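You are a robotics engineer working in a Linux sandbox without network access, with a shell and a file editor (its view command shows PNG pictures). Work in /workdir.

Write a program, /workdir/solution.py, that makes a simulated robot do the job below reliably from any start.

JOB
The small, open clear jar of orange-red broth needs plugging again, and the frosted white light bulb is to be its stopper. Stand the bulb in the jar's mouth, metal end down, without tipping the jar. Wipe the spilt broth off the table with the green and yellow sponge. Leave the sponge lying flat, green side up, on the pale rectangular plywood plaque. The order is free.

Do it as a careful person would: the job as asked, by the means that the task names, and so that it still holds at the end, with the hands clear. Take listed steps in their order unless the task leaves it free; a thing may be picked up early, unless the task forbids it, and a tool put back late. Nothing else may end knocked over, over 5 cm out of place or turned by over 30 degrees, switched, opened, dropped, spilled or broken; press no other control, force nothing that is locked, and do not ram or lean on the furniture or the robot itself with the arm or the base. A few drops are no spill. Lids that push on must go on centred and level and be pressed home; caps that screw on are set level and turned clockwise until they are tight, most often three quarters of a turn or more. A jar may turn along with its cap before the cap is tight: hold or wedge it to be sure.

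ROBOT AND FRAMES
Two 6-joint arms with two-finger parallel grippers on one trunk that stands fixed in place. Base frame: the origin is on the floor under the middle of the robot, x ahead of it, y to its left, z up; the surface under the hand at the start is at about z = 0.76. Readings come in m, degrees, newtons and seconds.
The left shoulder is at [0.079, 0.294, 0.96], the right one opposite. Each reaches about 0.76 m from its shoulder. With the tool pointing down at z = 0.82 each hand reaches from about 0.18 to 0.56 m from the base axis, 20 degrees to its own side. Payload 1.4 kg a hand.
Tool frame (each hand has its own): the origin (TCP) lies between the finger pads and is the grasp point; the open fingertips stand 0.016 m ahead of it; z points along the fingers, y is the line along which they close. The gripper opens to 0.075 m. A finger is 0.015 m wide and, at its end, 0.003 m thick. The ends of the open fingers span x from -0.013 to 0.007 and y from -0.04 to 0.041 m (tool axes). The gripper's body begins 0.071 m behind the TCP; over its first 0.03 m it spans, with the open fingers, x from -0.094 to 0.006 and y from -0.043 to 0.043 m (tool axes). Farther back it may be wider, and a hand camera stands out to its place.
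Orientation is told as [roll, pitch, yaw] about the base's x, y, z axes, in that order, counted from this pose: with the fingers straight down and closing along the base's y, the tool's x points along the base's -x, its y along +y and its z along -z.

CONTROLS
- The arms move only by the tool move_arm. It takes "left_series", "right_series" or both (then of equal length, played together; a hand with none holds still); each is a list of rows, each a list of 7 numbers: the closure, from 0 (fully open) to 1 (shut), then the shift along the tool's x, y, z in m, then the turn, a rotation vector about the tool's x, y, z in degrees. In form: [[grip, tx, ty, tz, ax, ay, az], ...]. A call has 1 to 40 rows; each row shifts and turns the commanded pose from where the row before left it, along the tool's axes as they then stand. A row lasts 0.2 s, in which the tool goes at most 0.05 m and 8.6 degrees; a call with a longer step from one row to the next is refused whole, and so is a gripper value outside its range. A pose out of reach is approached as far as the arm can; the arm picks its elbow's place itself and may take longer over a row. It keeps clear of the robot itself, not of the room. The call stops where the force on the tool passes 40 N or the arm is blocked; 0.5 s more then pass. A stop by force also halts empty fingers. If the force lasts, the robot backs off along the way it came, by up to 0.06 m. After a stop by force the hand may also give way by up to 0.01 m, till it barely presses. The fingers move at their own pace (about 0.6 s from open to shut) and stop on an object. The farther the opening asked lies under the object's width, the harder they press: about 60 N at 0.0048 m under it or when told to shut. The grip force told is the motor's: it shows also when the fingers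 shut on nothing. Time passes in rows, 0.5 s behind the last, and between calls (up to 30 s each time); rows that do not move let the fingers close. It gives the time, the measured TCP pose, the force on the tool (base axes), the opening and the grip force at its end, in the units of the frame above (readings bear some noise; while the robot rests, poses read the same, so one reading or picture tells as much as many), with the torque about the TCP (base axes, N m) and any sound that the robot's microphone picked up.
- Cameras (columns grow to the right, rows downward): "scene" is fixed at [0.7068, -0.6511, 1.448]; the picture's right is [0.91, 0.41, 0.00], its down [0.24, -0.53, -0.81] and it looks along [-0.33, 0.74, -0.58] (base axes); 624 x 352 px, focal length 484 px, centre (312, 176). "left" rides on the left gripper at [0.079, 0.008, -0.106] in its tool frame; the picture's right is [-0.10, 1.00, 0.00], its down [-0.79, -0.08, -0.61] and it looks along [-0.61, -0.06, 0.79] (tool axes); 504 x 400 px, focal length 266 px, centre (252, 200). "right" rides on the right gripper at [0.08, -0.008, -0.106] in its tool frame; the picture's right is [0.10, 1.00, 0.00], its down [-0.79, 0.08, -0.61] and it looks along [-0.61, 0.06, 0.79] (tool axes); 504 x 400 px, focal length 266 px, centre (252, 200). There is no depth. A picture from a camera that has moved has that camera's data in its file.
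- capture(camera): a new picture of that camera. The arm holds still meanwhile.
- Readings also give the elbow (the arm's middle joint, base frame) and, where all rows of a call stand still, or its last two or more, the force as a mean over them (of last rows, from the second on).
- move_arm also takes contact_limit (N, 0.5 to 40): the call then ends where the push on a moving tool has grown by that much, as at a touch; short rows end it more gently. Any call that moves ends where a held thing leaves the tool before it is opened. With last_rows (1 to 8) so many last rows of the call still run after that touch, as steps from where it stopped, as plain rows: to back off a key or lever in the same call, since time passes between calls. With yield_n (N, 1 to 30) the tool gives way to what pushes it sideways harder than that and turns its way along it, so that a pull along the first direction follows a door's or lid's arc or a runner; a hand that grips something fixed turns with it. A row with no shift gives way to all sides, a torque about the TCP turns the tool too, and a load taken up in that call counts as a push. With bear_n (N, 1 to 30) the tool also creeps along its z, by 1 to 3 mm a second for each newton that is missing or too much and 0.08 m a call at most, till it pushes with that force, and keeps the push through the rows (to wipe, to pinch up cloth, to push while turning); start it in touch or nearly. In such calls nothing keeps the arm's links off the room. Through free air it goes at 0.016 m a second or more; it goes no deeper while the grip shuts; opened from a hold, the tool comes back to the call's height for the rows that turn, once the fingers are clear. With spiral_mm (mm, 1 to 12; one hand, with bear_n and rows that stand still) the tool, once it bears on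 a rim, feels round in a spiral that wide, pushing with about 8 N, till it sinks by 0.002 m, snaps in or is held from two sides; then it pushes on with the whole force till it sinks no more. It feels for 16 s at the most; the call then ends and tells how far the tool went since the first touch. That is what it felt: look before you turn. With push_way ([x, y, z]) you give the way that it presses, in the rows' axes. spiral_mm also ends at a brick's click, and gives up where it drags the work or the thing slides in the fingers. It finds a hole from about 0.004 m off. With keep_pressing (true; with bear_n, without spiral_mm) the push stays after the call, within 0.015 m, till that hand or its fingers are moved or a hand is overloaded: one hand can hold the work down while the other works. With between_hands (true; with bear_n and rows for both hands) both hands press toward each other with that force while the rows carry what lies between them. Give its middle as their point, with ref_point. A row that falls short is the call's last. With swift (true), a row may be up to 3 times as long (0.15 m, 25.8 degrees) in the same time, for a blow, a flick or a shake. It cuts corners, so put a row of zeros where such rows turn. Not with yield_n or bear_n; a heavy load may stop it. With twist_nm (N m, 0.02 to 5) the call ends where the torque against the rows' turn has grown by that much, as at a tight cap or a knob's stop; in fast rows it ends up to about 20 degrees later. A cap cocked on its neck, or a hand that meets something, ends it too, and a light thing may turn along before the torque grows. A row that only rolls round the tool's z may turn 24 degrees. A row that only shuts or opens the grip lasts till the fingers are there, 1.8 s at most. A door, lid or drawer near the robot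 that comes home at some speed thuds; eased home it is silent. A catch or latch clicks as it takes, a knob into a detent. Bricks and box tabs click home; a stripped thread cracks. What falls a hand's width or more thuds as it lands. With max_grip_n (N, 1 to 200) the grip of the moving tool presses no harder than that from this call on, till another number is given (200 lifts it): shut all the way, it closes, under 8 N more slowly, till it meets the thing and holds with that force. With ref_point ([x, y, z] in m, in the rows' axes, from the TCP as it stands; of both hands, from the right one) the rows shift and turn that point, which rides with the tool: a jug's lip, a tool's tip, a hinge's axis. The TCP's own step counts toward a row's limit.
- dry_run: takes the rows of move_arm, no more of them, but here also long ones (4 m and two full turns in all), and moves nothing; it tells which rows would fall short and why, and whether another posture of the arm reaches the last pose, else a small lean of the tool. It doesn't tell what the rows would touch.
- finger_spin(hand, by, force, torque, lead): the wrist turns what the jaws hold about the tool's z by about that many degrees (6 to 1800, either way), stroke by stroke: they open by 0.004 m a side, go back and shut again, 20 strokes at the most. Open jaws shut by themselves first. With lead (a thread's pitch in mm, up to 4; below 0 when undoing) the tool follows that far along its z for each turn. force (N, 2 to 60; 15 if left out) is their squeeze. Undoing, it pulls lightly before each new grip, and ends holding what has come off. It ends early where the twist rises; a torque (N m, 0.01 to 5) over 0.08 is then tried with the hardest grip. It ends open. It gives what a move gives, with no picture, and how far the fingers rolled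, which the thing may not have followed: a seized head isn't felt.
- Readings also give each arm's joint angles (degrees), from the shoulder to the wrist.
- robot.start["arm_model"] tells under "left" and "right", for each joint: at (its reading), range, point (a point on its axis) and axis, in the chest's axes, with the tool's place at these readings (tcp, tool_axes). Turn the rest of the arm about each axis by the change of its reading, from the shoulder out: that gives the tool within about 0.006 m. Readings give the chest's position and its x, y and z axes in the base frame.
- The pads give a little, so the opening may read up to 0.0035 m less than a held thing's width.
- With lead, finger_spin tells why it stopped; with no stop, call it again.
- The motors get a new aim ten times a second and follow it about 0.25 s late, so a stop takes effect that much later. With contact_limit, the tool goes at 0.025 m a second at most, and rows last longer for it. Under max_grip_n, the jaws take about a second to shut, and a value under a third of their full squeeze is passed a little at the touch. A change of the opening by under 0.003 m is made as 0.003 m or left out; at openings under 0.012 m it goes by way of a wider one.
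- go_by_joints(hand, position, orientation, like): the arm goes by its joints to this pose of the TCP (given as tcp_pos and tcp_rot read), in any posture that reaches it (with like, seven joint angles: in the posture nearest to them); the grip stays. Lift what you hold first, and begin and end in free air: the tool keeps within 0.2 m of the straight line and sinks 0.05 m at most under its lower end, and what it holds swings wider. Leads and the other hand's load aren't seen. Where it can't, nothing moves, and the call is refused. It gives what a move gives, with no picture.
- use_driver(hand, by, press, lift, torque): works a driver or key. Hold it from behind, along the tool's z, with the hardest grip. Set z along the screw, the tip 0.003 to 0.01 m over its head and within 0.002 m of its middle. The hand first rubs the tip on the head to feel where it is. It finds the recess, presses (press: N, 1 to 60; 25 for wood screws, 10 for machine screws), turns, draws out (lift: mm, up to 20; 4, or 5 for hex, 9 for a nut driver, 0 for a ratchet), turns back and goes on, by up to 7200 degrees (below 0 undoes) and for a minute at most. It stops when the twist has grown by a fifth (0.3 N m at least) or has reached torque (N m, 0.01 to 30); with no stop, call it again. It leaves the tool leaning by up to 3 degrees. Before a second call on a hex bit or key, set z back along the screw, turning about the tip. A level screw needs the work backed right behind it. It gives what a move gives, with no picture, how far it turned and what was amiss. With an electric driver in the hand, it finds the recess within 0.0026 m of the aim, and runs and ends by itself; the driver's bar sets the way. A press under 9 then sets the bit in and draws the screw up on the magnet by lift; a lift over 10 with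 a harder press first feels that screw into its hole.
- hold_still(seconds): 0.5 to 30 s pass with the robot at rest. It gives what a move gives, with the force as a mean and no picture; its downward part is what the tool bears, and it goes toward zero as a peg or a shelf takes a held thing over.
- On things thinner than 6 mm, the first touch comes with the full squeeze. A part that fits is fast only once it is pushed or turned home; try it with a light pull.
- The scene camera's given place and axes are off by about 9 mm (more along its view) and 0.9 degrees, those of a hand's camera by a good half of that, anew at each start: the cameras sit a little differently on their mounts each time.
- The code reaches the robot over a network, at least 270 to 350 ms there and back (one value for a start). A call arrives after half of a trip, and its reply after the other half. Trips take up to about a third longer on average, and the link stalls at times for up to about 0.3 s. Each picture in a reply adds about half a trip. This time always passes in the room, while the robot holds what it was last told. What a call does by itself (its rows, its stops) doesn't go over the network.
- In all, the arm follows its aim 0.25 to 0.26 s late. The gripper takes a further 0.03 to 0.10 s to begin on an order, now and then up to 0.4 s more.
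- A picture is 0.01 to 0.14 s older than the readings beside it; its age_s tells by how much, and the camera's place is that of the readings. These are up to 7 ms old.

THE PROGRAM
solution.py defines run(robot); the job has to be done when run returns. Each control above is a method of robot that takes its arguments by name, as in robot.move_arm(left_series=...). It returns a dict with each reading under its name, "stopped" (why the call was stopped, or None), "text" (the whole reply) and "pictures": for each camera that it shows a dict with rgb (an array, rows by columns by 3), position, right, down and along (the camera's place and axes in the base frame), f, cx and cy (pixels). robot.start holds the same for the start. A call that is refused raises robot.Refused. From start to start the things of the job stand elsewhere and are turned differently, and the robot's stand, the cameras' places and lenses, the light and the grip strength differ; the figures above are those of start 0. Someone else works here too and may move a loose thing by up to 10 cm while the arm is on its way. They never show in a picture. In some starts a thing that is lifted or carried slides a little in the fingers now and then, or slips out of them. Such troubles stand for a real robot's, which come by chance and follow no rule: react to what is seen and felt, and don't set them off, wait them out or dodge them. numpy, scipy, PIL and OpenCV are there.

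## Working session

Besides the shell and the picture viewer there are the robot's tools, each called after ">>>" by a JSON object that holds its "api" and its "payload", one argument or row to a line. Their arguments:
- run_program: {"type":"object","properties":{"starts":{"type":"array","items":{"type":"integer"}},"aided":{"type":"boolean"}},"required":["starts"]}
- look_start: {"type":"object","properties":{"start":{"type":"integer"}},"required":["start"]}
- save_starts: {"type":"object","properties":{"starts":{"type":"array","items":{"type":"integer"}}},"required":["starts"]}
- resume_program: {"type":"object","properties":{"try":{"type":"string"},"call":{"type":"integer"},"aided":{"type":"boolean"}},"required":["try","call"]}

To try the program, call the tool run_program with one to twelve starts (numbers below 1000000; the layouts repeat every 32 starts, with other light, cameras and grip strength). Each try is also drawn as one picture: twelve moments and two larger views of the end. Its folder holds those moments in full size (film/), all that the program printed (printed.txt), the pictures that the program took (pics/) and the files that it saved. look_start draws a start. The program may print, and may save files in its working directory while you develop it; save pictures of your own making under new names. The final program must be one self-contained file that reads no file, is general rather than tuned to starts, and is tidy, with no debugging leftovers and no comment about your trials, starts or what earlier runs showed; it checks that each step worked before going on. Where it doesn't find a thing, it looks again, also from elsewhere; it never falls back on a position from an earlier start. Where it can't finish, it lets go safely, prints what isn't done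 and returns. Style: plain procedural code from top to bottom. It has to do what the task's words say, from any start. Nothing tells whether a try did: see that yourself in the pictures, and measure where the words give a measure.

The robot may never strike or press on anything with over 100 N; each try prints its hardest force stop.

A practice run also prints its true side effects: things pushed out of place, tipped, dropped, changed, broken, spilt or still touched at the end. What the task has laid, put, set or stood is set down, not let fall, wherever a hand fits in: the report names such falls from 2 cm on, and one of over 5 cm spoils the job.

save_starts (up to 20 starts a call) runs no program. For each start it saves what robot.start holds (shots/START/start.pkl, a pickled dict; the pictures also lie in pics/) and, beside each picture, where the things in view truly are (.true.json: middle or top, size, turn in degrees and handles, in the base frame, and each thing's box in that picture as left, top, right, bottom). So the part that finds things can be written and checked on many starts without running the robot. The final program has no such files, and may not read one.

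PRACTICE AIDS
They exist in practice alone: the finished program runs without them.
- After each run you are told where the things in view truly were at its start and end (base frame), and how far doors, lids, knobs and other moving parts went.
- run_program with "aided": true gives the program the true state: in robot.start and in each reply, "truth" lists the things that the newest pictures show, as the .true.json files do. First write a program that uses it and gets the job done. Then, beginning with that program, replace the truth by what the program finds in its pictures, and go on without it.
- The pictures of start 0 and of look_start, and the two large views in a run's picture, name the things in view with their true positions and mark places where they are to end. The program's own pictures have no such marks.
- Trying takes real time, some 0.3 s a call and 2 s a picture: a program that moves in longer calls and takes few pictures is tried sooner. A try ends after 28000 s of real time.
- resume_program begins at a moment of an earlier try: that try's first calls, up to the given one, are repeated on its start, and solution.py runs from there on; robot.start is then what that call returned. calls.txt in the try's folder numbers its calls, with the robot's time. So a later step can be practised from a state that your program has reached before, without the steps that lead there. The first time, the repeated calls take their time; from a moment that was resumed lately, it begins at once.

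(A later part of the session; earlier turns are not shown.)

>>> {"api": "run_program", "payload": {
  "starts": [0,2,4,5,6,7,8,9],
  "aided": true
}}

```text
start 0: the program ran to its end; ended at 207 s after 110 calls; force stops 0; side effects: none; picture: runs/009_start0/film.png
truly, at the start (base frame, m): frosted bulb middle [0.53, -0.14, 0.817], turned -90.0 degrees; bead jar top [0.673, 0.026, 0.764], turned 81.0 degrees; sponge middle [0.488, 0.24, 0.776]; plywood plaque top [0.369, -0.055, 0.772], turned 50.0 degrees; plywood plaque middle [0.369, -0.055, 0.766], turned 138.0 degrees; bead jar middle [0.673, 0.026, 0.809], turned 81.0 degrees; tweezers arm middle [0.651, -0.385, 0.764], turned to -0.0 degrees (shut 0.0, open 4.0); tweezers middle [0.661, -0.377, 0.764], turned -90.0 degrees; white mixing cup middle [0.53, -0.14, 0.79], turned -90.0 degrees; wide craft stick middle [0.714, 0.113, 0.761], turned -23.0 degrees
truly, at the end (base frame, m): frosted bulb middle [0.673, 0.026, 0.856], turned -79.0 degrees; bead jar top [0.673, 0.026, 0.764], turned 81.0 degrees; sponge middle [0.373, -0.058, 0.788]; plywood plaque top [0.369, -0.055, 0.772], turned 50.0 degrees; white mixing cup middle [0.53, -0.14, 0.79], turned -90.0 degrees; plywood plaque middle [0.369, -0.055, 0.766], turned 138.0 degrees; tweezers arm middle [0.651, -0.385, 0.764], turned to -0.0 degrees (shut 0.0, open 4.0); tweezers middle [0.661, -0.377, 0.764], turned -90.0 degrees
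truly, parts that move: tweezers arm turns from 0 (shut) to 4 (open) degrees: -0 at the start, -0 to -0 on the way, -0 at the end; turntable plate turns from 0 (shut) to 360 (open) degrees: -0 at the start, -0 to -0 on the way, -0 at the end; glue gun trigger turns from 0 (shut) to 20 (open) degrees: -0 at the start, -0 to -0 on the way, -0 at the end

start 2: the program ran to its end; ended at 248 s after 132 calls; force stops 0; side effects: none; picture: runs/009_start2/film.png
truly, at the start (base frame, m): frosted bulb middle [0.48, -0.19, 0.817], turned -90.0 degrees; bead jar top [0.633, -0.023, 0.764], turned 176.0 degrees; sponge middle [0.354, 0.171, 0.776]; plywood plaque top [0.412, 0.027, 0.772], turned -128.0 degrees; plywood plaque middle [0.412, 0.027, 0.766], turned -40.0 degrees; tweezers arm middle [0.601, -0.435, 0.764], turned to -0.0 degrees (shut 0.0, open 4.0); tweezers middle [0.611, -0.427, 0.764], turned -90.0 degrees; hard rubber glue board middle [0.64, -0.61, 0.761], turned -88.0 degrees; bead jar middle [0.633, -0.023, 0.809], turned 176.0 degrees; wide craft stick middle [0.664, 0.063, 0.761], turned -23.0 degrees; white mixing cup middle [0.48, -0.19, 0.79], turned -90.0 degrees; plywood disc middle [0.6, -0.8, 0.763], turned -50.0 degrees; plastic grass tuft middle [0.726, -0.467, 0.769], turned -102.0 degrees
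truly, at the end (base frame, m): frosted bulb middle [0.633, -0.023, 0.856], turned -80.0 degrees; bead jar top [0.633, -0.023, 0.764], turned 176.0 degrees; sponge middle [0.416, 0.028, 0.788]; plywood plaque top [0.412, 0.027, 0.772], turned -128.0 degrees; white mixing cup middle [0.486, -0.194, 0.79], turned -89.0 degrees; tweezers middle [0.611, -0.427, 0.764], turned -90.0 degrees; tweezers arm middle [0.601, -0.435, 0.764], turned to -0.0 degrees (shut 0.0, open 4.0); plywood plaque middle [0.412, 0.027, 0.766], turned -40.0 degrees
truly, parts that move: tweezers arm turns from 0 (shut) to 4 (open) degrees: -0 at the start, -0 to -0 on the way, -0 at the end; turntable plate turns from 0 (shut) to 360 (open) degrees: -0 at the start, -0 to -0 on the way, -0 at the end; glue gun trigger turns from 0 (shut) to 20 (open) degrees: -0 at the start, -0 to -0 on the way, -0 at the end; glue gun switch slides from 0 (shut) to 6 (open) mm: -0 at the start, -0 to -0 on the way, -0 at the end
the bulb slipped out of the hand

start 4: the program ran to its end; ended at 212 s after 107 calls; force stops 0; side effects: none; picture: runs/009_start4/film.png
truly, at the start (base frame, m): frosted bulb middle [0.53, -0.14, 0.817], turned -90.0 degrees; bead jar top [0.618, -0.032, 0.764], turned 85.0 degrees; sponge middle [0.372, 0.101, 0.776]; plywood plaque top [0.366, -0.082, 0.772], turned 95.0 degrees; plywood plaque middle [0.366, -0.082, 0.766], turned -177.0 degrees; bead jar middle [0.618, -0.032, 0.809], turned 85.0 degrees; wide craft stick middle [0.714, 0.113, 0.761], turned -23.0 degrees; tweezers arm middle [0.651, -0.385, 0.764], turned to -0.0 degrees (shut 0.0, open 4.0); tweezers middle [0.661, -0.377, 0.764], turned -90.0 degrees; white mixing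 cup middle [0.53, -0.14, 0.79], turned -90.0 degrees; hard rubber glue board middle [0.69, -0.56, 0.761], turned -88.0 degrees; plywood disc middle [0.65, -0.75, 0.763], turned -50.0 degrees
truly, at the end (base frame, m): frosted bulb middle [0.618, -0.032, 0.856], turned -85.0 degrees; bead jar top [0.618, -0.032, 0.764], turned 85.0 degrees; sponge middle [0.372, -0.079, 0.788]; plywood plaque top [0.366, -0.082, 0.772], turned 95.0 degrees; plywood plaque middle [0.366, -0.082, 0.766], turned -177.0 degrees; white mixing cup middle [0.53, -0.14, 0.79], turned -90.0 degrees
truly, parts that move: tweezers arm turns from 0 (shut) to 4 (open) degrees: -0 at the start, -0 to -0 on the way, -0 at the end; turntable plate turns from 0 (shut) to 360 (open) degrees: -0 at the start, -0 to -0 on the way, -0 at the end; glue gun trigger turns from 0 (shut) to 20 (open) degrees: -0 at the start, -0 to -0 on the way, -0 at the end

start 5: the program ran to its end; ended at 198 s after 103 calls; force stops 0; side effects: none; picture: runs/009_start5/film.png
truly, at the start (base frame, m): frosted bulb middle [0.43, -0.14, 0.817], turned -90.0 degrees; bead jar top [0.55, -0.088, 0.764], turned -119.0 degrees; sponge middle [0.4, 0.27, 0.776]; plywood plaque top [0.312, -0.074, 0.772], turned -178.0 degrees; plywood plaque middle [0.312, -0.074, 0.766], turned -90.0 degrees; wide craft stick middle [0.614, 0.113, 0.761], turned -23.0 degrees; bead jar middle [0.55, -0.088, 0.809], turned -119.0 degrees; white mixing cup middle [0.43, -0.14, 0.79], turned -90.0 degrees; tweezers arm middle [0.551, -0.385, 0.764], turned to -0.0 degrees (shut 0.0, open 4.0); tweezers middle [0.561, -0.377, 0.764], turned -90.0 degrees; hard rubber glue board middle [0.59, -0.56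, 0.761], turned -88.0 degrees
truly, at the end (base frame, m): frosted bulb middle [0.55, -0.088, 0.856], turned -89.0 degrees; bead jar top [0.55, -0.088, 0.764], turned -119.0 degrees; sponge middle [0.312, -0.075, 0.788]; plywood plaque top [0.312, -0.074, 0.772], turned -178.0 degrees; tweezers arm middle [0.551, -0.385, 0.764], turned to -0.0 degrees (shut 0.0, open 4.0); tweezers middle [0.561, -0.377, 0.764], turned -90.0 degrees; white mixing cup middle [0.43, -0.14, 0.79], turned -90.0 degrees; sanding block middle [0.505, 0.61, 0.775], turned -90.0 degrees; plywood plaque middle [0.312, -0.074, 0.766], turned -90.0 degrees; hard rubber glue board middle [0.59, -0.56, 0.761], turned -88.0 degrees; turntable plate middle [0.63, 0.55, 0.803], turned to -0.0 degrees (shut 0.0, open 360.0)
truly, parts that move: tweezers arm turns from 0 (shut) to 4 (open) degrees: -0 at the start, -0 to -0 on the way, -0 at the end; turntable plate turns from 0 (shut) to 360 (open) degrees: -0 at the start, -0 to -0 on the way, -0 at the end; glue gun trigger turns from 0 (shut) to 20 (open) degrees: -0 at the start, -0 to -0 on the way, -0 at the end

start 6: the program ran to its end; ended at 203 s after 105 calls; force stops 0; side effects: none; picture: runs/009_start6/film.png
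truly, at the start (base frame, m): frosted bulb middle [0.53, -0.14, 0.817], turned -90.0 degrees; bead jar top [0.635, -0.064, 0.764], turned -154.0 degrees; sponge middle [0.344, 0.15, 0.776]; plywood plaque top [0.42, -0.099, 0.772], turned -20.0 degrees; plywood plaque middle [0.42, -0.099, 0.766], turned 68.0 degrees; white mixing cup middle [0.53, -0.14, 0.79], turned -90.0 degrees; bead jar middle [0.635, -0.064, 0.809], turned -154.0 degrees
truly, at the end (base frame, m): frosted bulb middle [0.635, -0.064, 0.856], turned -92.0 degrees; bead jar top [0.635, -0.064, 0.764], turned -154.0 degrees; sponge middle [0.415, -0.098, 0.788]; plywood plaque top [0.42, -0.099, 0.772], turned -20.0 degrees; plywood plaque middle [0.42, -0.099, 0.766], turned 68.0 degrees; white mixing cup middle [0.53, -0.14, 0.79], turned -90.0 degrees; tweezers arm middle [0.651, -0.385, 0.764], turned to -0.0 degrees (shut 0.0, open 4.0); tweezers middle [0.661, -0.377, 0.764], turned -90.0 degrees
truly, parts that move: tweezers arm turns from 0 (shut) to 4 (open) degrees: -0 at the start, -0 to -0 on the way, -0 at the end; glue gun trigger turns from 0 (shut) to 20 (open) degrees: -0 at the start, -0 to -0 on the way, -0 at the end

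start 7: the program ran to its end; ended at 210 s after 112 calls; force stops 0; side effects: none; picture: runs/009_start7/film.png
truly, at the start (base frame, m): frosted bulb middle [0.48, -0.09, 0.817], turned -90.0 degrees; bead jar top [0.602, 0.089, 0.764], turned -6.0 degrees; sponge middle [0.5, 0.315, 0.776]; plywood plaque top [0.444, 0.024, 0.772], turned 123.0 degrees; plywood plaque middle [0.444, 0.024, 0.766], turned -149.0 degrees; bead jar middle [0.602, 0.089, 0.809], turned -6.0 degrees; tweezers arm middle [0.601, -0.335, 0.764], turned to -0.0 degrees (shut 0.0, open 4.0); tweezers middle [0.611, -0.327, 0.764], turned -90.0 degrees; white mixing cup middle [0.48, -0.09, 0.79], turned -90.0 degrees; wide craft stick middle [0.664, 0.163, 0.761], turned -23.0 degrees; hard rubber glue board middle [0.64, -0.51, 0.761], turned -88.0 degrees
truly, at the end (base frame, m): frosted bulb middle [0.602, 0.089, 0.856], turned -83.0 degrees; bead jar top [0.602, 0.089, 0.764], turned -6.0 degrees; sponge middle [0.447, 0.029, 0.788]; plywood plaque top [0.444, 0.024, 0.772], turned 123.0 degrees; tweezers arm middle [0.601, -0.335, 0.764], turned to -0.0 degrees (shut 0.0, open 4.0); tweezers middle [0.611, -0.327, 0.764], turned -90.0 degrees; plywood plaque middle [0.444, 0.024, 0.766], turned -149.0 degrees; white mixing cup middle [0.48, -0.09, 0.79], turned -90.0 degrees; hard rubber glue board middle [0.64, -0.51, 0.761], turned -88.0 degrees
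truly, parts that move: tweezers arm turns from 0 (shut) to 4 (open) degrees: -0 at the start, -0 to -0 on the way, -0 at the end; turntable plate turns from 0 (shut) to 360 (open) degrees: -0 at the start, -0 to -0 on the way, -0 at the end

start 8: the program ran to its end; ended at 201 s after 101 calls; force stops 0; side effects: none; picture: runs/009_start8/film.png
truly, at the start (base frame, m): frosted bulb middle [0.48, -0.14, 0.817], turned -90.0 degrees; bead jar top [0.603, 0.017, 0.764], turned -29.0 degrees; sponge middle [0.397, 0.206, 0.776]; plywood plaque top [0.353, -0.083, 0.772], turned 27.0 degrees; plywood plaque middle [0.353, -0.083, 0.766], turned 115.0 degrees; bead jar middle [0.603, 0.017, 0.809], turned -29.0 degrees; white mixing cup middle [0.48, -0.14, 0.79], turned -90.0 degrees; tweezers arm middle [0.601, -0.385, 0.764], turned to -0.0 degrees (shut 0.0, open 4.0); tweezers middle [0.611, -0.377, 0.764], turned -90.0 degrees; wide craft stick middle [0.664, 0.113, 0.761], turned -23.0 degrees; hard rubber glue board middle [0.64, -0.56, 0.761], turned -88.0 degrees
truly, at the end (base frame, m): frosted bulb middle [0.603, 0.017, 0.856], turned -89.0 degrees; bead jar top [0.603, 0.017, 0.764], turned -29.0 degrees; sponge middle [0.354, -0.087, 0.788]; plywood plaque top [0.353, -0.083, 0.772], turned 27.0 degrees; white mixing cup middle [0.48, -0.14, 0.79], turned -90.0 degrees; tweezers arm middle [0.601, -0.385, 0.764], turned to -0.0 degrees (shut 0.0, open 4.0); tweezers middle [0.611, -0.377, 0.764], turned -90.0 degrees; plywood plaque middle [0.353, -0.083, 0.766], turned 115.0 degrees
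truly, parts that move: tweezers arm turns from 0 (shut) to 4 (open) degrees: -0 at the start, -0 to -0 on the way, -0 at the end; turntable plate turns from 0 (shut) to 360 (open) degrees: -0 at the start, -0 to -0 on the way, -0 at the end; glue gun trigger turns from 0 (shut) to 20 (open) degrees: -0 at the start, -0 to -0 on the way, -0 at the end

start 9: the program ran to its end; ended at 196 s after 107 calls; force stops 0; side effects: none; picture: runs/009_start9/film.png
truly, at the start (base frame, m): frosted bulb middle [0.48, -0.09, 0.817], turned -90.0 degrees; bead jar top [0.557, 0.011, 0.764], turned -161.0 degrees; sponge middle [0.372, 0.234, 0.776]; plywood plaque top [0.364, 0.086, 0.772], turned 112.0 degrees; plywood plaque middle [0.364, 0.086, 0.766], turned -160.0 degrees; bead jar middle [0.557, 0.011, 0.809], turned -161.0 degrees; tweezers arm middle [0.601, -0.335, 0.764], turned to -0.0 degrees (shut 0.0, open 4.0); tweezers middle [0.611, -0.327, 0.764], turned -90.0 degrees; white mixing cup middle [0.48, -0.09, 0.79], turned -90.0 degrees; hard rubber glue board middle [0.64, -0.51, 0.761], turned -88.0 degrees; wide craft stick middle [0.664, 0.163, 0.761], turned -23.0 degrees
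truly, at the end (base frame, m): frosted bulb middle [0.557, 0.011, 0.856], turned -86.0 degrees; bead jar top [0.557, 0.011, 0.764], turned -161.0 degrees; sponge middle [0.365, 0.09, 0.788]; plywood plaque top [0.364, 0.086, 0.772], turned 112.0 degrees; plywood plaque middle [0.364, 0.086, 0.766], turned -160.0 degrees; tweezers arm middle [0.601, -0.335, 0.764], turned to -0.0 degrees (shut 0.0, open 4.0); tweezers middle [0.611, -0.327, 0.764], turned -90.0 degrees; white mixing cup middle [0.48, -0.09, 0.79], turned -90.0 degrees; hard rubber glue board middle [0.64, -0.51, 0.761], turned -88.0 degrees
truly, parts that move: tweezers arm turns from 0 (shut) to 4 (open) degrees: -0 at the start, -0 to -0 on the way, -0 at the end; turntable plate turns from 0 (shut) to 360 (open) degrees: -0 at the start, -0 to -0 on the way, -0 at the end; glue gun trigger turns from 0 (shut) to 20 (open) degrees: -0 at the start, -0 to -0 on the way, -0 at the end
```

```bash
cd /workdir && ls && ls runs && wc -l dev/parts/* && cat dev/parts/1_head.py dev/parts/2_see.py
```

```text
dev
pics
runs
shots
solution.py
start0
003_start0
004_start10
004_start17
004_start19
004_start2
004_start4
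004_start8
005_start0
006_start0
007_start1
008_start1
008_start3
008_start6
008_start7
009_start0
009_start2
009_start4
009_start5
009_start6
009_start7
009_start8
009_start9
  228 dev/parts/1_head.py
  457 dev/parts/2_see.py
  209 dev/parts/3_move.py
  358 dev/parts/4_job.py
 1252 total
"""Stand the bulb in the jar, wipe up the spilt broth, lay the sponge on the plaque.

The things are found by fitting their outlines to the pictures.  As their sizes
are known, the same fits tell how far the cameras and the joints are from their
readings, so the hands are steered by where they truly are.

A pose is [x, y, z, yaw, tilt, roll] in metres and degrees.  A tool with no
angles points straight down; tilt swings its fingers out toward its yaw.
"""

import cv2
import numpy as np
from scipy.linalg import block_diag
from scipy.spatial.transform import Rotation

HANDS = ("left", "right")
TABLE = 0.76
WORK_AREA = ((0.16, 0.84), (-0.42, 0.50))
UP = np.array([0.0, 0.0, 1.0])
POINTING_DOWN = np.diag([-1.0, 1.0, -1.0, 1.0])

# Sizes of the things.  The origin of a flat thing is the middle of its top, the
# jar's the middle of the white ring round its neck, the bulb's that of its globe.
SPONGE_SIZE = (0.092, 0.062, 0.032)
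SPONGE_GREEN = 0.005
PLAQUE_SIZE = (0.110, 0.075, 0.012)
STICK_SIZE = (0.150, 0.018, 0.002)
RING_RADIUS, RING_HEIGHT = 0.0258, 0.0827
JAR_RADIUS, JAR_HEIGHT, BROTH_HEIGHT = 0.033, 0.098, 0.028
GLOBE_RADIUS, BULB_LENGTH = 0.030, 0.076
CUP_RADIUS, CUP_HEIGHT = 0.034, 0.060
SEATED = 0.021  # from the jar's mouth up to the globe's middle
METAL_BEGINS = -0.050  # on the bulb's axis, along which NECK gives its radius
NECK = np.array([[-0.047, 0.0135], [-0.044, 0.0140], [-0.040, 0.0148], [-0.036, 0.0158],
                 [-0.032, 0.0172], [-0.028, 0.0188], [-0.024, 0.0210], [-0.020, 0.0233]])

# The outline of an open finger's end as its hand's camera sees it (tool frame).
FINGER_OUTLINE = np.array([
    [0.007, 0.0526, -0.0315], [0.007, 0.0448, -0.0131], [0.007, 0.0401, 0.0137],
    [0.007, 0.0375, 0.0133], [-0.0046, 0.0375, 0.0141], [-0.0259, 0.0375, -0.0129]])

# The open gripper and its camera as balls: x outward, y, z toward the wrist, radius.
FINGER_BALLS = np.array([
    [0.003, 0.038, -0.009, 0.007], [0.008, 0.040, 0.008, 0.012], [0.010, 0.043, 0.030, 0.015],
    [0.040, 0.042, 0.038, 0.015], [0.012, 0.048, 0.060, 0.018], [0.072, 0.048, 0.062, 0.018],
    [0.018, 0.022, 0.095, 0.028], [0.070, 0.022, 0.095, 0.028]])
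CAMERA_BALLS = np.array([[-0.082, 0, 0.108, 0.023], [-0.045, 0, 0.115, 0.012],
                         [-0.010, 0, 0.125, 0.012]])
GRIPPER = np.vstack([CAMERA_BALLS, FINGER_BALLS, FINGER_BALLS * [1, -1, 1, 1],
                     [0.044, 0, 0.150, 0.050]])
AMPLE = 0.025  # room (m) beyond which more is of no use
OVER_ALL = TABLE + 0.135  # a height that clears whatever may be put in the way

# For each hand: poses from which it looks over the table, and one out of the way.
VIEWS = {"left": np.array([[0.33, 0.18, 0.98, -25, 20, 0], [0.40, 0.12, 0.96, -40, 30, 0],
                           [0.34, 0.26, 0.93, -10, 20, 0], [0.30, 0.05, 0.99, -45, 15, 0],
                           [0.24, 0.30, 0.99, 0, 5, 0], [0.46, 0.22, 0.97, -60, 35, 0]]),
         "right": np.array([[0.30, -0.22, 0.98, 30, 25, 0], [0.42, -0.24, 0.95, 50, 40, 0],
                            [0.32, -0.10, 0.97, 10, 30, 0], [0.26, -0.28, 0.99, 10, 5, 0],
                            [0.48, -0.28, 0.98, 75, 35, 0], [0.36, -0.05, 0.99, 35, 25, 0]])}
PARKED = {"left": np.array([0.28, 0.36, 0.99, -15, 15, 0]),
          "right": np.array([0.27, -0.42, 0.98, 0, 15, 0])}

SPONGE_GRIP_DEPTH = 0.008  # of the tool's origin under the sponge's top
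SPONGE_CLOSURE = 0.5
WIPING_FORCE = 2.5
BULB_GRIP_FORCE = 20.0

# Where each error lies in the vector of calibration errors.
ERRORS = {"scene": slice(0, 6),
          ("left", "joints"): slice(6, 12), ("left", "mount"): slice(12, 18),
          ("left", "play"): slice(18, 24),
          ("right", "joints"): slice(24, 30), ("right", "mount"): slice(30, 36),
          ("right", "play"): slice(36, 42)}
PLAY = np.array([0.0015] * 3 + [0.005] * 3)


class Unfinished(Exception):
    """A step of the job could not be done."""


class Setback(Exception):
    """A step went wrong and is to be begun again."""


# ---------------------------------------------------------------- geometry

def wrap(angle, period=360.0):
    return (angle + period / 2) % period - period / 2


def heading(yaw):
    yaw = np.radians(yaw)
    return np.stack([np.cos(yaw), np.sin(yaw), np.zeros_like(yaw)], -1)


def unit(vectors):
    return vectors / np.maximum(np.linalg.norm(vectors, axis=-1, keepdims=True), 1e-9)


def assemble(rotation, position):
    """4x4 frames from rotation matrices and positions."""
    frames = np.zeros(np.shape(position)[:-1] + (4, 4))
    frames[..., :3, :3], frames[..., :3, 3], frames[..., 3, 3] = rotation, position, 1
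    return frames


def euler(order, angles):
    """Rotation matrices for angles in radians, of any leading shape."""
    flat = Rotation.from_euler(order, np.reshape(angles, (-1, len(order))))
    return flat.as_matrix().reshape(np.shape(angles)[:-1] + (3, 3))


def frame_of(pose):
    pose = np.asarray(pose, float)
    return assemble(euler("ZYX", np.radians(pose[..., 3:] * [1, -1, 1])), pose[..., :3])


def pose_of(frame):
    rotation = Rotation.from_matrix(frame[..., :3, :3].reshape(-1, 3, 3))
    angles = rotation.as_euler("ZYX", degrees=True).reshape(frame.shape[:-2] + (3,))
    return np.concatenate([frame[..., :3, 3], angles * [1, -1, 1]], -1)


def nudge(error):
    """The frame for a small shift (m) and rotation vector (radians)."""
    return assemble(cv2.Rodrigues(np.array(error[3:], float))[0], error[:3])


def carry(frames, points):
    """Points (n, 3) of a body, for each of its frames (..., 4, 4)."""
    return points @ np.swapaxes(frames[..., :3, :3], -1, -2) + frames[..., None, :3, 3]


def grid(*axes):
    return np.stack(np.meshgrid(*axes, indexing="ij"), -1).reshape(-1, len(axes))


# ---------------------------------------------------------------- the arms

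def read_arm(start, hand):
    """Link lengths and joint ranges, from the robot's model of the arm."""
    model = start["arm_model"][hand]
    points = np.array(model["point"]) + start["chest position"]
    tool = assemble(np.transpose(model["tool_axes"]),
                    np.add(model["tcp"], start["chest position"]))
    axes = np.array(model["axis"])
    along = np.linalg.lstsq(np.stack([axes[5], -axes[6]], 1), points[6] - points[5], rcond=None)
    wrist = points[5] + along[0][0] * axes[5]
    arm = {"base": np.append(points[0, :2], points[1, 2]),
           "shoulder": np.linalg.norm((points[1] - points[0])[:2]),
           "links": np.linalg.norm(np.diff([*points[[1, 3, 4]], wrist], axis=0), axis=1),
           "wrist": tool[:3, :3].T @ (wrist - tool[:3, 3])}
    used = [0, 1, 3, 4, 5, 6]
    ranges = np.radians(np.array(model["range"])[used])
    limits = ranges + (joints_for(arm, tool)[0] - np.radians(model["at"])[used])[:, None]
    for joint in (0, 4, 5):
        limits[joint] = np.array([-0.5, 0.5]) * np.ptp(ranges[joint])
    arm["limits"] = limits
    return arm


def tool_at(arm, joints):
    """The tool's frame for joints: swivel, three bends, wrist swing, wrist roll."""
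    leans = np.cumsum(joints[..., 1:4], -1)
    out, height = arm["shoulder"] + np.sin(leans) @ arm["links"], np.cos(leans) @ arm["links"]
    swivel = joints[..., 0]
    wrist = arm["base"] + np.stack([out * np.cos(swivel), out * np.sin(swivel), height], -1)
    rotation = euler("Z", joints[..., :1]) @ euler(
        "YXZ", np.concatenate([leans[..., 2:], joints[..., 4:]], -1))
    return assemble(rotation, wrist - rotation @ arm["wrist"])


def joints_for(arm, tool):
    """The joints for tool frames, and the reach (m) that is left to spare."""
    wrist = tool[..., :3, 3] + tool[..., :3, :3] @ arm["wrist"] - arm["base"]
    swivel = np.arctan2(wrist[..., 1], wrist[..., 0])
    m = euler("Z", -swivel[..., None]) @ tool[..., :3, :3]
    lean = np.arctan2(m[..., 0, 2], m[..., 2, 2]) % (2 * np.pi)
    swing = -np.arcsin(np.clip(m[..., 1, 2], -1, 1))
    roll = np.arctan2(m[..., 1, 0], m[..., 1, 1])
    upper, fore, last = arm["links"]
    out = np.hypot(wrist[..., 0], wrist[..., 1]) - arm["shoulder"] - last * np.sin(lean)
    height = wrist[..., 2] - last * np.cos(lean)
    span = np.hypot(out, height)
    elbow = np.arccos(np.clip((span**2 - upper**2 - fore**2) / (2 * upper * fore), -1, 1))
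    shoulder = np.arctan2(out, height) - np.arctan2(fore * np.sin(elbow),
                                                    upper + fore * np.cos(elbow))
    joints = np.stack([swivel, shoulder, elbow, lean - shoulder - elbow, swing, roll], -1)
    return joints, upper + fore - span


def read_tool(reply, hand):
    rotation = euler("xyz", np.radians(reply[hand + "_tcp_rot"]))
    return assemble(rotation, reply[hand + "_tcp_pos"]) @ POINTING_DOWN


def true_tool(arm, joints, errors, hand):
    return tool_at(arm, joints + errors[ERRORS[hand, "joints"]]) @ nudge(
        errors[ERRORS[hand, "play"]])


def joint_error_spread(arm, joints):
    """The joints' errors turn the tool by degrees but shift it by millimetres only."""
    tool = tool_at(arm, joints)
    steps = np.linalg.inv(tool) @ tool_at(arm, joints + 1e-4 * np.eye(6))
    effect = np.hstack([steps[:, :3, 3], Rotation.from_matrix(steps[:, :3, :3]).as_rotvec()])
    cause = np.linalg.inv(effect.T / 1e-4) * ([0.006] * 3 + [0.05] * 3)
    return cause @ cause.T + 0.008**2 * np.eye(6)


def new_world(robot):
    """All that the program knows: the robot, its errors and the things."""
    world = {"robot": robot, "reply": robot.start, "arms": {}, "mounts": {}, "things": {},
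             "errors": np.zeros(42), "aligned": set(), "grip": dict.fromkeys(HANDS, 0.0),
             "held": dict.fromkeys(HANDS), "spill": None, "wet area": None,
             "bulb lifted": False}
    spreads = [np.diag(np.square([0.005, 0.005, 0.009] + [0.01] * 3))]
    for hand in HANDS:
        arm = world["arms"][hand] = read_arm(robot.start, hand)
        tool = read_tool(robot.start, hand)
        world["mounts"][hand] = np.linalg.inv(tool) @ given_camera(robot.start["pictures"][hand])
        spreads += [joint_error_spread(arm, joints_for(arm, tool)[0]),
                    np.diag(np.square([0.004, 0.004, 0.006] + [0.006] * 3)), np.diag(PLAY**2)]
    world["spread"] = block_diag(*spreads)
    return world


# ---------------------------------------------------------------- pictures

def given_camera(picture):
    axes = np.stack([picture["right"], picture["down"], picture["along"]], 1)
    return assemble(Rotation.from_matrix(axes).as_matrix(), picture["position"])


def ramp(values, low, high):
    return np.clip((values - low) / (high - low), 0, 1)


def colour_maps(rgb):
    """Soft masks of the things' colours, and smooth maps in which edges are measured."""
    smooth = cv2.GaussianBlur(rgb.astype(np.float32), (0, 0), 0.7) + 1
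    r, g, b = cv2.split(smooth)
    redness = cv2.GaussianBlur(r - 1.7 * g + 0.7 * b, (0, 0), 0.8)
    wood = (g < 0.7 * r) & (b < g) & (r > 40)
    wood_redness = np.median(redness[wood]) if wood.sum() > 500 else 30.0
    neutral = ramp(g / r, 0.70, 0.82) * ramp(g / r, 1.30, 1.18)
    return {"green": ramp((g - np.maximum(r, b)) / (g + 10), 0.03, 0.14),
            "pale": neutral * ramp(b / g, 0.42, 0.54) * ramp(b / g, 0.93, 0.84) * ramp(g, 70, 110),
            "white": neutral * ramp(b / g, 0.76, 0.86) * ramp(g, 45, 80),
            "bright": neutral * ramp(b / g, 0.50, 0.66) * ramp(g, 60, 110),
            "red": ramp(redness / wood_redness, 1.4, 2.0),
            "redness": redness / wood_redness,
            "table": ((g < 0.95 * r) & (r > 35)).astype(np.float32),
            "dark": -100 * np.log(np.maximum(r, g) + 20),
            "grey": ramp((b + 8) / (r + 8), 0.55, 0.72),
            "light": g, "blue": b, "greenness": g - r, "colour": smooth}


def make_shot(world, camera, picture):
    shot = {"camera": camera, "given": given_camera(picture), "maps": colour_maps(picture["rgb"]),
            "f": picture["f"], "centre": np.array([picture["cx"], picture["cy"]]) - 0.5}
    if camera in HANDS:
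        tool = shot["given"] @ np.linalg.inv(world["mounts"][camera])
        shot["joints"] = joints_for(world["arms"][camera], tool)[0]
    return shot


def take_shot(world, camera):
    return make_shot(world, camera, world["robot"].capture(camera=camera)["pictures"][camera])


def true_mount(world, hand, errors):
    return world["mounts"][hand] @ nudge(errors[ERRORS[hand, "mount"]])


def true_camera(world, shot, errors):
    name = shot["camera"]
    if name == "scene":
        return shot["given"] @ nudge(errors[ERRORS["scene"]])
    return true_tool(world["arms"][name], shot["joints"], errors, name) @ true_mount(
        world, name, errors)


def project(shot, camera, points):
    """Pixels of points, and the pixels per metre there."""
    local = (points - camera[:3, 3]) @ camera[:3, :3]
    scale = shot["f"] / np.maximum(local[..., 2:], 0.01)
    return local[..., :2] * scale + shot["centre"], scale


def sample(image, pixels):
    """The image's values at pixels; NaN outside it."""
    flat = pixels.reshape(-1, 2).astype(np.float32)
    padded = np.vstack([flat, np.zeros((-len(flat) % 1000, 2), np.float32)]).reshape(-1, 1000, 2)
    values = cv2.remap(image, padded, None, cv2.INTER_LINEAR, borderValue=[np.nan] * 3)
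    return values.reshape(-1, *image.shape[2:])[:len(flat)].reshape(pixels.shape[:-1] + image.shape[2:])


# ---------------------------------------------------------------- outlines
# An outline is a row of short strokes (n, 2, 3) that run anticlockwise round
# the thing as the camera sees it.

def strokes_along(corners, counts, margin):
    """Strokes on the lines between corners, which keep a margin (m) from them."""
    strokes = []
    for a, b, count in zip(corners[:-1], corners[1:], counts):
        way, length = unit(b - a), np.linalg.norm(b - a)
        gap = min(margin, length / 4)
        middles = a + np.linspace(gap, length - gap, count)[:, None] * way
        strokes.append(np.stack([middles - 0.0005 * way, middles + 0.0005 * way], 1))
    return np.concatenate(strokes)


def rectangle(size, counts, margin):
    corners = np.array([[1, -1, 0], [1, 1, 0], [-1, 1, 0], [-1, -1, 0], [1, -1, 0]])
    return strokes_along(corners * size / 2, counts * 2, margin)


def arc(radius, first, last, count):
    return radius * heading(np.linspace(first, last, count)[:, None] + [-1.0, 1.0])


SHAPES = {"sponge": rectangle(SPONGE_SIZE, (7, 10), 0.011),
          "plaque": rectangle(PLAQUE_SIZE, (7, 10), 0.005),
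          "stick": rectangle(STICK_SIZE, (3, 9), 0.008),
          "jar": arc(RING_RADIUS, 0, 348, 30),
          "bulb": arc(GLOBE_RADIUS, -80, 80, 28)}
< truncated lines 363-422 >
...ing's colour inside only."""
    middles, normals, scale = draw(shot, camera, strokes)
    mask = shot["maps"][LOOKS[name][0]]
    step = normals * np.maximum(slack * scale, 1.8)
    if name == "jar":
        step = normals * (max(slack, 0.004) * scale + 1.2)
        inside = np.fmax.reduce([sample(mask, middles + k * step) for k in (-0.35, 0, 0.35)])
        outside = (sample(mask, middles + step) + sample(mask, middles - step)) / 2
    elif name == "whole bulb":
        colour = shot["maps"]["colour"]
        change = np.linalg.norm(sample(colour, middles - step) - sample(colour, middles + step), axis=-1)
        inside, outside = sample(mask, middles - step) * ramp(change, 10, 60), 0
    else:
        inside, outside = sample(mask, middles - step), sample(mask, middles + step)
    return np.nan_to_num(inside - outside).clip(-0.3, 1).mean(-1)


def rate_poses(shot, camera, name, poses, slack):
    """How well a thing at each of these poses fits the picture, from 0 to 1."""
    score = agreement(shot, camera, name, outline(name, frame_of(poses), camera[:3, 3]), slack)
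    if name == "jar":
        broth = poses[:, :3] - UP * (RING_HEIGHT - BROTH_HEIGHT)
        red = sample(shot["maps"]["red"], project(shot, camera, broth)[0])
        score = score * (0.6 + 0.4 * np.nan_to_num(red, nan=0.7))
    return score


def resting_z(world, name, places):
    """The height of a thing's origin where it rests at these places."""
    def within(other, distance):
        return other in things and np.linalg.norm(places - things[other][:2], axis=-1) < distance

    things = world["things"]
    if name == "sponge":
        z = SPONGE_SIZE[2] + PLAQUE_SIZE[2] * within("plaque", 0.045)
    elif name == "bulb":
        z = BULB_LENGTH + 0.004
        if world["bulb lifted"]:
            z = np.where(within("cup", 0.03), z, GLOBE_RADIUS)
            z = np.where(within("jar", 0.025), JAR_HEIGHT + SEATED, z)
    else:
        z = {"plaque": PLAQUE_SIZE[2], "stick": STICK_SIZE[2], "jar": RING_HEIGHT}[name]
    return np.full(places.shape[:-1], TABLE) + z


def search(world, shot, camera, name, expected):
    """Where in the work area a resting thing is in the picture, and how sure that is.

    A thing that is partly hidden is believed only near its expected pose.
    """
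    def rate(poses, slack):
        near = 0 if expected is None else np.linalg.norm((poses - expected)[:, :3], axis=1) < 0.02
        return rate_poses(shot, camera, name, poses, slack) + 0.3 * near

    is_round = name in ("jar", "bulb")
    step = 0.003 if is_round else 0.007
    places = grid(*[np.arange(*limits, step) for limits in WORK_AREA])
    places = np.column_stack([places, resting_z(world, name, places)])
    probes = places[:, None] + (SHAPES[name][::6, 0] if name == "jar" else np.zeros((1, 3)))
    colour = sample(shot["maps"][LOOKS[name][0]], project(shot, camera, probes)[0])
    places = np.pad(places[np.nan_to_num(colour).mean(1) > 0.35], ((0, 0), (0, 3)))
    if not len(places):
        return None, 0.0
    yaws = [0] if is_round else np.arange(0, 180, 6 if name == "stick" else 12)
    poses = (places[:, None] + np.outer(yaws, np.eye(6)[3])).reshape(-1, 6)
    scores = np.concatenate([rate(part, step) for part in np.array_split(poses, 1 + len(poses) // 4000)])
    shifts = np.linspace(-step, step, 7)
    around = grid(shifts, shifts, [0], [0] if is_round else np.arange(-8, 9, 2), [0], [0])
    poses = (poses[np.argsort(scores)[-4:], None] + around).reshape(-1, 6)
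    scores = rate(poses, 0.003)
    return poses[scores.argmax()], scores.max()


def home_in(rate, spread):
    """The unknowns that rate best, sought by ever finer random tries round zero."""
    chance, best = np.random.default_rng(0), np.zeros((1, len(spread)))
    for size, slack in ((1.0, 0.012), (0.5, 0.008), (0.25, 0.005), (0.12, 0.003)):
        tries = best[:, None] + size * np.array(spread) * chance.normal(
            size=(len(best), 2400 // len(best), len(spread)))
        tries = np.vstack([best, *tries])
        best = tries[np.argsort(rate(tries, slack) - 0.01 * np.sum((tries / spread)**2, 1))[-12:]]
    return best[-1]


def find_edges(shot, name, middles, normals, scale, reach):
    """How far (px) the picture's edge lies outside each stroke; NaN where none is near."""
    width = max(1.0, 0.002 * float(np.median(scale))) if name == "jar" else 0.8
    taps = np.arange(-round(10 * width), round(10 * width) + 1) / (4 * width)
    kernel = np.exp(-taps**2 / 2) * (1 - taps**2 if name == "jar" else -taps)
    kernel -= kernel.mean()
    offsets = np.arange(-4 * reach - len(taps) // 2, 4 * reach + len(taps) // 2 + 1) / 4
    profiles = sample(shot["maps"][LOOKS[name][1]],
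                      middles[:, None] + offsets[:, None] * normals[:, None])
    windows = np.lib.stride_tricks.sliding_window_view(profiles, len(taps), axis=1)
    strength = np.nan_to_num(windows @ kernel) * 2 / np.abs(kernel).sum()
    if strength.ndim == 3:
        strength = np.linalg.norm(strength, axis=2)
    best = strength.argmax(1)
    found = (strength.max(1) > 10) & (best > 0) & (best < 8 * reach)
    return np.where(found, best / 4 - reach, np.nan)


def fit_outlines(drawings, guess, spread, reaches, first=None):
    """Adjust unknowns, known to within a covariance, till their outlines lie on the edges.

    drawings(unknowns) lists (shot, name, drawn outline).  Returns the unknowns,
    their new covariance and for each outline the share of it that was met.
    """
    def middles_of(unknowns):
        return np.concatenate([drawn[0] for _, _, drawn in drawings(unknowns)])

    prior = np.linalg.inv(spread)
    unknowns = np.array(guess if first is None else first, float)
    steps = np.diag(np.sqrt(np.diag(spread)) * 1e-3)
    for reach in reaches:
        now = drawings(unknowns)
        middles, normals = (np.concatenate([drawn[k] for _, _, drawn in now]) for k in (0, 1))
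        parts = [find_edges(shot, name, *drawn, reach) for shot, name, drawn in now]
        gaps = np.concatenate(parts)
        if reach != 3:
            slopes = np.stack([np.sum((middles_of(unknowns + step) - middles) * normals, 1)
                               / step.sum() for step in steps], 1)
        change = np.zeros(len(unknowns))
        for _ in range(6):
            left = gaps - slopes @ change
            weights = np.nan_to_num(1 / (1 + (left / max(0.6, reach / 3))**2)**2)
            information = prior + slopes.T @ (weights[:, None] * slopes)
            change = np.linalg.solve(information, prior @ (guess - unknowns)
                                     + slopes.T @ (weights * np.nan_to_num(gaps)))
        unknowns = unknowns + change
    met = np.abs(np.nan_to_num(gaps - slopes @ change, nan=9.0)) < 1.0
    shares = [part.mean() for part in np.split(met, np.cumsum([len(p) for p in parts])[:-1])]
    return unknowns, np.linalg.inv(information), shares


# ---------------------------------------------------------------- calibration

def calibrate_mount(world, shot):
    """Find how a hand's camera sits on its mount, from the open fingers in its picture."""
    hand = shot["camera"]
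    mount, part = world["mounts"][hand], ERRORS[hand, "mount"]
    shifts = grid(*[np.arange(-0.016, 0.0161, 0.002)] * 3)
    middles, normals, _ = draw(shot, mount, FINGERS - (shifts @ mount[:3, :3].T)[:, None, None])
    dark = shot["maps"]["dark"]
    contrast = sample(dark, middles - 3 * normals) - sample(dark, middles + 3 * normals)
    first = np.append(shifts[np.nan_to_num(contrast).clip(-10, 40).mean(1).argmax()], [0, 0, 0])
    error, spread, (share,) = fit_outlines(
        lambda error: [(shot, "fingers", draw(shot, mount @ nudge(error), FINGERS))],
        np.zeros(6), world["spread"][part, part], (4, 2, 2), first)
    if share > 0.5:
        world["errors"][part], world["spread"][part, part] = error, spread
    return share > 0.5


def align(world, shot, poses):
    """The play in a hand's joints that lays things at these poses on its picture."""
    hand, errors = shot["camera"], world["errors"]
    tool = true_tool(world["arms"][hand], shot["joints"], errors, hand)
    camera = true_camera(world, shot, errors)
    outlines = {name: outline(name, frame_of(pose), camera[:3, 3]) for name, pose in poses.items()}

    def rate(plays, slack):
        back = tool @ np.linalg.inv(tool @ assemble(
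            Rotation.from_rotvec(plays[:, 3:]).as_matrix(), plays[:, :3]))
        return sum(agreement(shot, camera, name, carry(back, strokes.reshape(-1, 3)).reshape(
            -1, *strokes.shape), slack).clip(0)**2 for name, strokes in outlines.items())

    return home_in(rate, [0.008] * 3 + [0.015 if hand in world["aligned"] else 0.06] * 3)


def refine(world, sightings, poses, first_errors):
    """Fit the things' poses and the calibration together to the pictures that show them.

    sightings lists (shot, name).  Returns the poses, the errors, their
    covariance, and for each sighting the share of the outline that was met.
    """
    shots = {shot["camera"]: shot for shot, _ in sightings}
    names = sorted({name for _, name in sightings})
    count = len(world["errors"])

    def poses_in(unknowns):
        shifts = unknowns[count:].reshape(-1, 4)
        return {name: poses[name] + np.append(shift, [0, 0]) for name, shift in zip(names, shifts)}

    def drawings(unknowns):
        cameras = {name: true_camera(world, shot, unknowns) for name, shot in shots.items()}
        frames = dict(zip(names, frame_of(list(poses_in(unknowns).values()))))
        return [(shot, name, draw(shot, cameras[shot["camera"]], outline(
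            name, frames[name], cameras[shot["camera"]][:3, 3]))) for shot, name in sightings]

    loose = [0.03, 0.03, 0.0005, 6.0] * len(names)
    unknowns, spread, shares = fit_outlines(
        drawings, np.pad(world["errors"], (0, len(loose))),
        block_diag(world["spread"], np.diag(np.square(loose))),
        (8, 6, 4, 3, 2, 2), np.pad(first_errors, (0, len(loose))))
    return poses_in(unknowns), unknowns[:count], spread[:count, :count], shares


def read_shots(world, shots):
    """Find the things that stand in these pictures: the scene's first, then a hand's.

    Each shot gets the names of what it shows; all of them are returned.
    """
    held = [thing["name"] for thing in world["held"].values() if thing]
    names = [name for name in SHAPES if name not in held]
    expected = {name: world["things"][name] for name in names if name in world["things"]}
    errors, finds, sightings = world["errors"].copy(), {}, []
    for shot in shots:
        shot["shows"] = set()
        if shot["camera"] in HANDS:
            play = ERRORS[shot["camera"], "play"]
            world["errors"][play], world["spread"][play, :], world["spread"][:, play] = 0, 0, 0
            world["spread"][play, play] = np.diag(PLAY**2)
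            errors[play] = align(world, shot, expected) if expected else 0
        camera = true_camera(world, shot, errors)
        for name in names:
            pose, score = search(world, shot, camera, name, expected.get(name))
            if score < 0.72:
                continue
            if name in finds and np.linalg.norm((pose - expected[name])[:3]) > 0.02:
                if score < finds[name]:
                    continue
                sightings = [sighting for sighting in sightings if sighting[1] != name]
            sightings.append((shot, name))
            expected[name], finds[name] = pose, score
    while sightings:
        poses, fitted, spread, shares = refine(world, sightings, expected, errors)
        if min(shares) >= 0.4:
            world["things"].update(poses)
            world["errors"], world["spread"] = fitted, spread
            break
        del sightings[int(np.argmin(shares))]
    for shot, name in sightings:
        shot["shows"].add(name)
    if "bulb" in world["things"] and not world["bulb lifted"]:
        world["things"]["cup"] = world["things"]["bulb"]
    if len(shots) > 1 and len(shots[0]["shows"] & shots[1]["shows"]) > 1:
        world["aligned"].add(shots[1]["camera"])
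    return {name for _, name in sightings}


def fit_held_bulb(world, shot):
    """How the bulb lies in the hand that took this picture, and the share of it that was met."""
    hand = shot["camera"]
    camera = POINTING_DOWN @ true_mount(world, hand, world["errors"])
    offset = world["held"][hand]["offset"]

    def offsets(slides):
        turns = Rotation.from_rotvec(slides[..., 3:]).as_matrix()
        return assemble(turns @ offset[:3, :3], offset[:3, 3] + slides[..., :3])

    def strokes(slides):
        return outline("whole bulb", offsets(slides), camera[:3, 3])

    spread = np.array([0.006, 0.001, 0.006, 0.05, 0.15, 0.05])
    found = home_in(lambda slides, slack: agreement(
        shot, camera, "whole bulb", strokes(slides), slack / 2), spread)
    fits = [fit_outlines(lambda slide: [(shot, "whole bulb", draw(shot, camera, strokes(slide)))],
                         np.zeros(6), np.diag(spread**2), (5, 4, 3, 2, 2), first)
            for first in (np.zeros(6), found)]
    slide, _, (share,) = max(fits, key=lambda fit: fit[2][0])
    return offsets(slide), share


# ---------------------------------------------------------------- the spill

def hidden_by_jar(world, eye, points):
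    """Whether the broth in the jar stands between the eye and points of the table."""
    if "jar" not in world["things"]:
        return np.zeros(len(points), bool)
    shares = np.linspace(0, BROTH_HEIGHT + 0.015, 8) / (eye[2] - TABLE)
    sights = points[:, None] + shares[:, None] * (eye - points)[:, None]
    distances = np.linalg.norm((sights - world["things"]["jar"][:3])[..., :2], axis=-1)
    return distances.min(1) < JAR_RADIUS + 0.008


def redness_of_table(world, shot, points):
    """How red points of the table are beside its wood; NaN where they don't show."""
    camera = true_camera(world, shot, world["errors"])
    pixels = project(shot, camera, points)[0]
    shows = (sample(shot["maps"]["table"], pixels) > 0.5) & ~hidden_by_jar(
        world, camera[:3, 3], points)
    return np.where(shows, sample(shot["maps"]["redness"], pixels), np.nan)


def find_spill(world, shots):
    """Points of the largest puddle that these pictures show, or None."""
    axes = [np.arange(*limits, 0.002) for limits in WORK_AREA]
    points = grid(*axes, [TABLE])
    maps = np.array([redness_of_table(world, shot, points) for shot in shots])
    redness = np.nansum(maps, 0) / np.isfinite(maps).sum(0).clip(1)
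    wet = (redness > 1.5).reshape(len(axes[0]), -1).astype(np.uint8)
    wet = cv2.morphologyEx(wet, cv2.MORPH_OPEN, np.ones((3, 3), np.uint8))
    wet = cv2.morphologyEx(wet, cv2.MORPH_CLOSE, np.ones((5, 5), np.uint8))
    count, labels, stats, _ = cv2.connectedComponentsWithStats(wet)
    if count < 2 or stats[1:, cv2.CC_STAT_AREA].max() < 150:
        return None
    return points[labels.ravel() == 1 + stats[1:, cv2.CC_STAT_AREA].argmax()]
```

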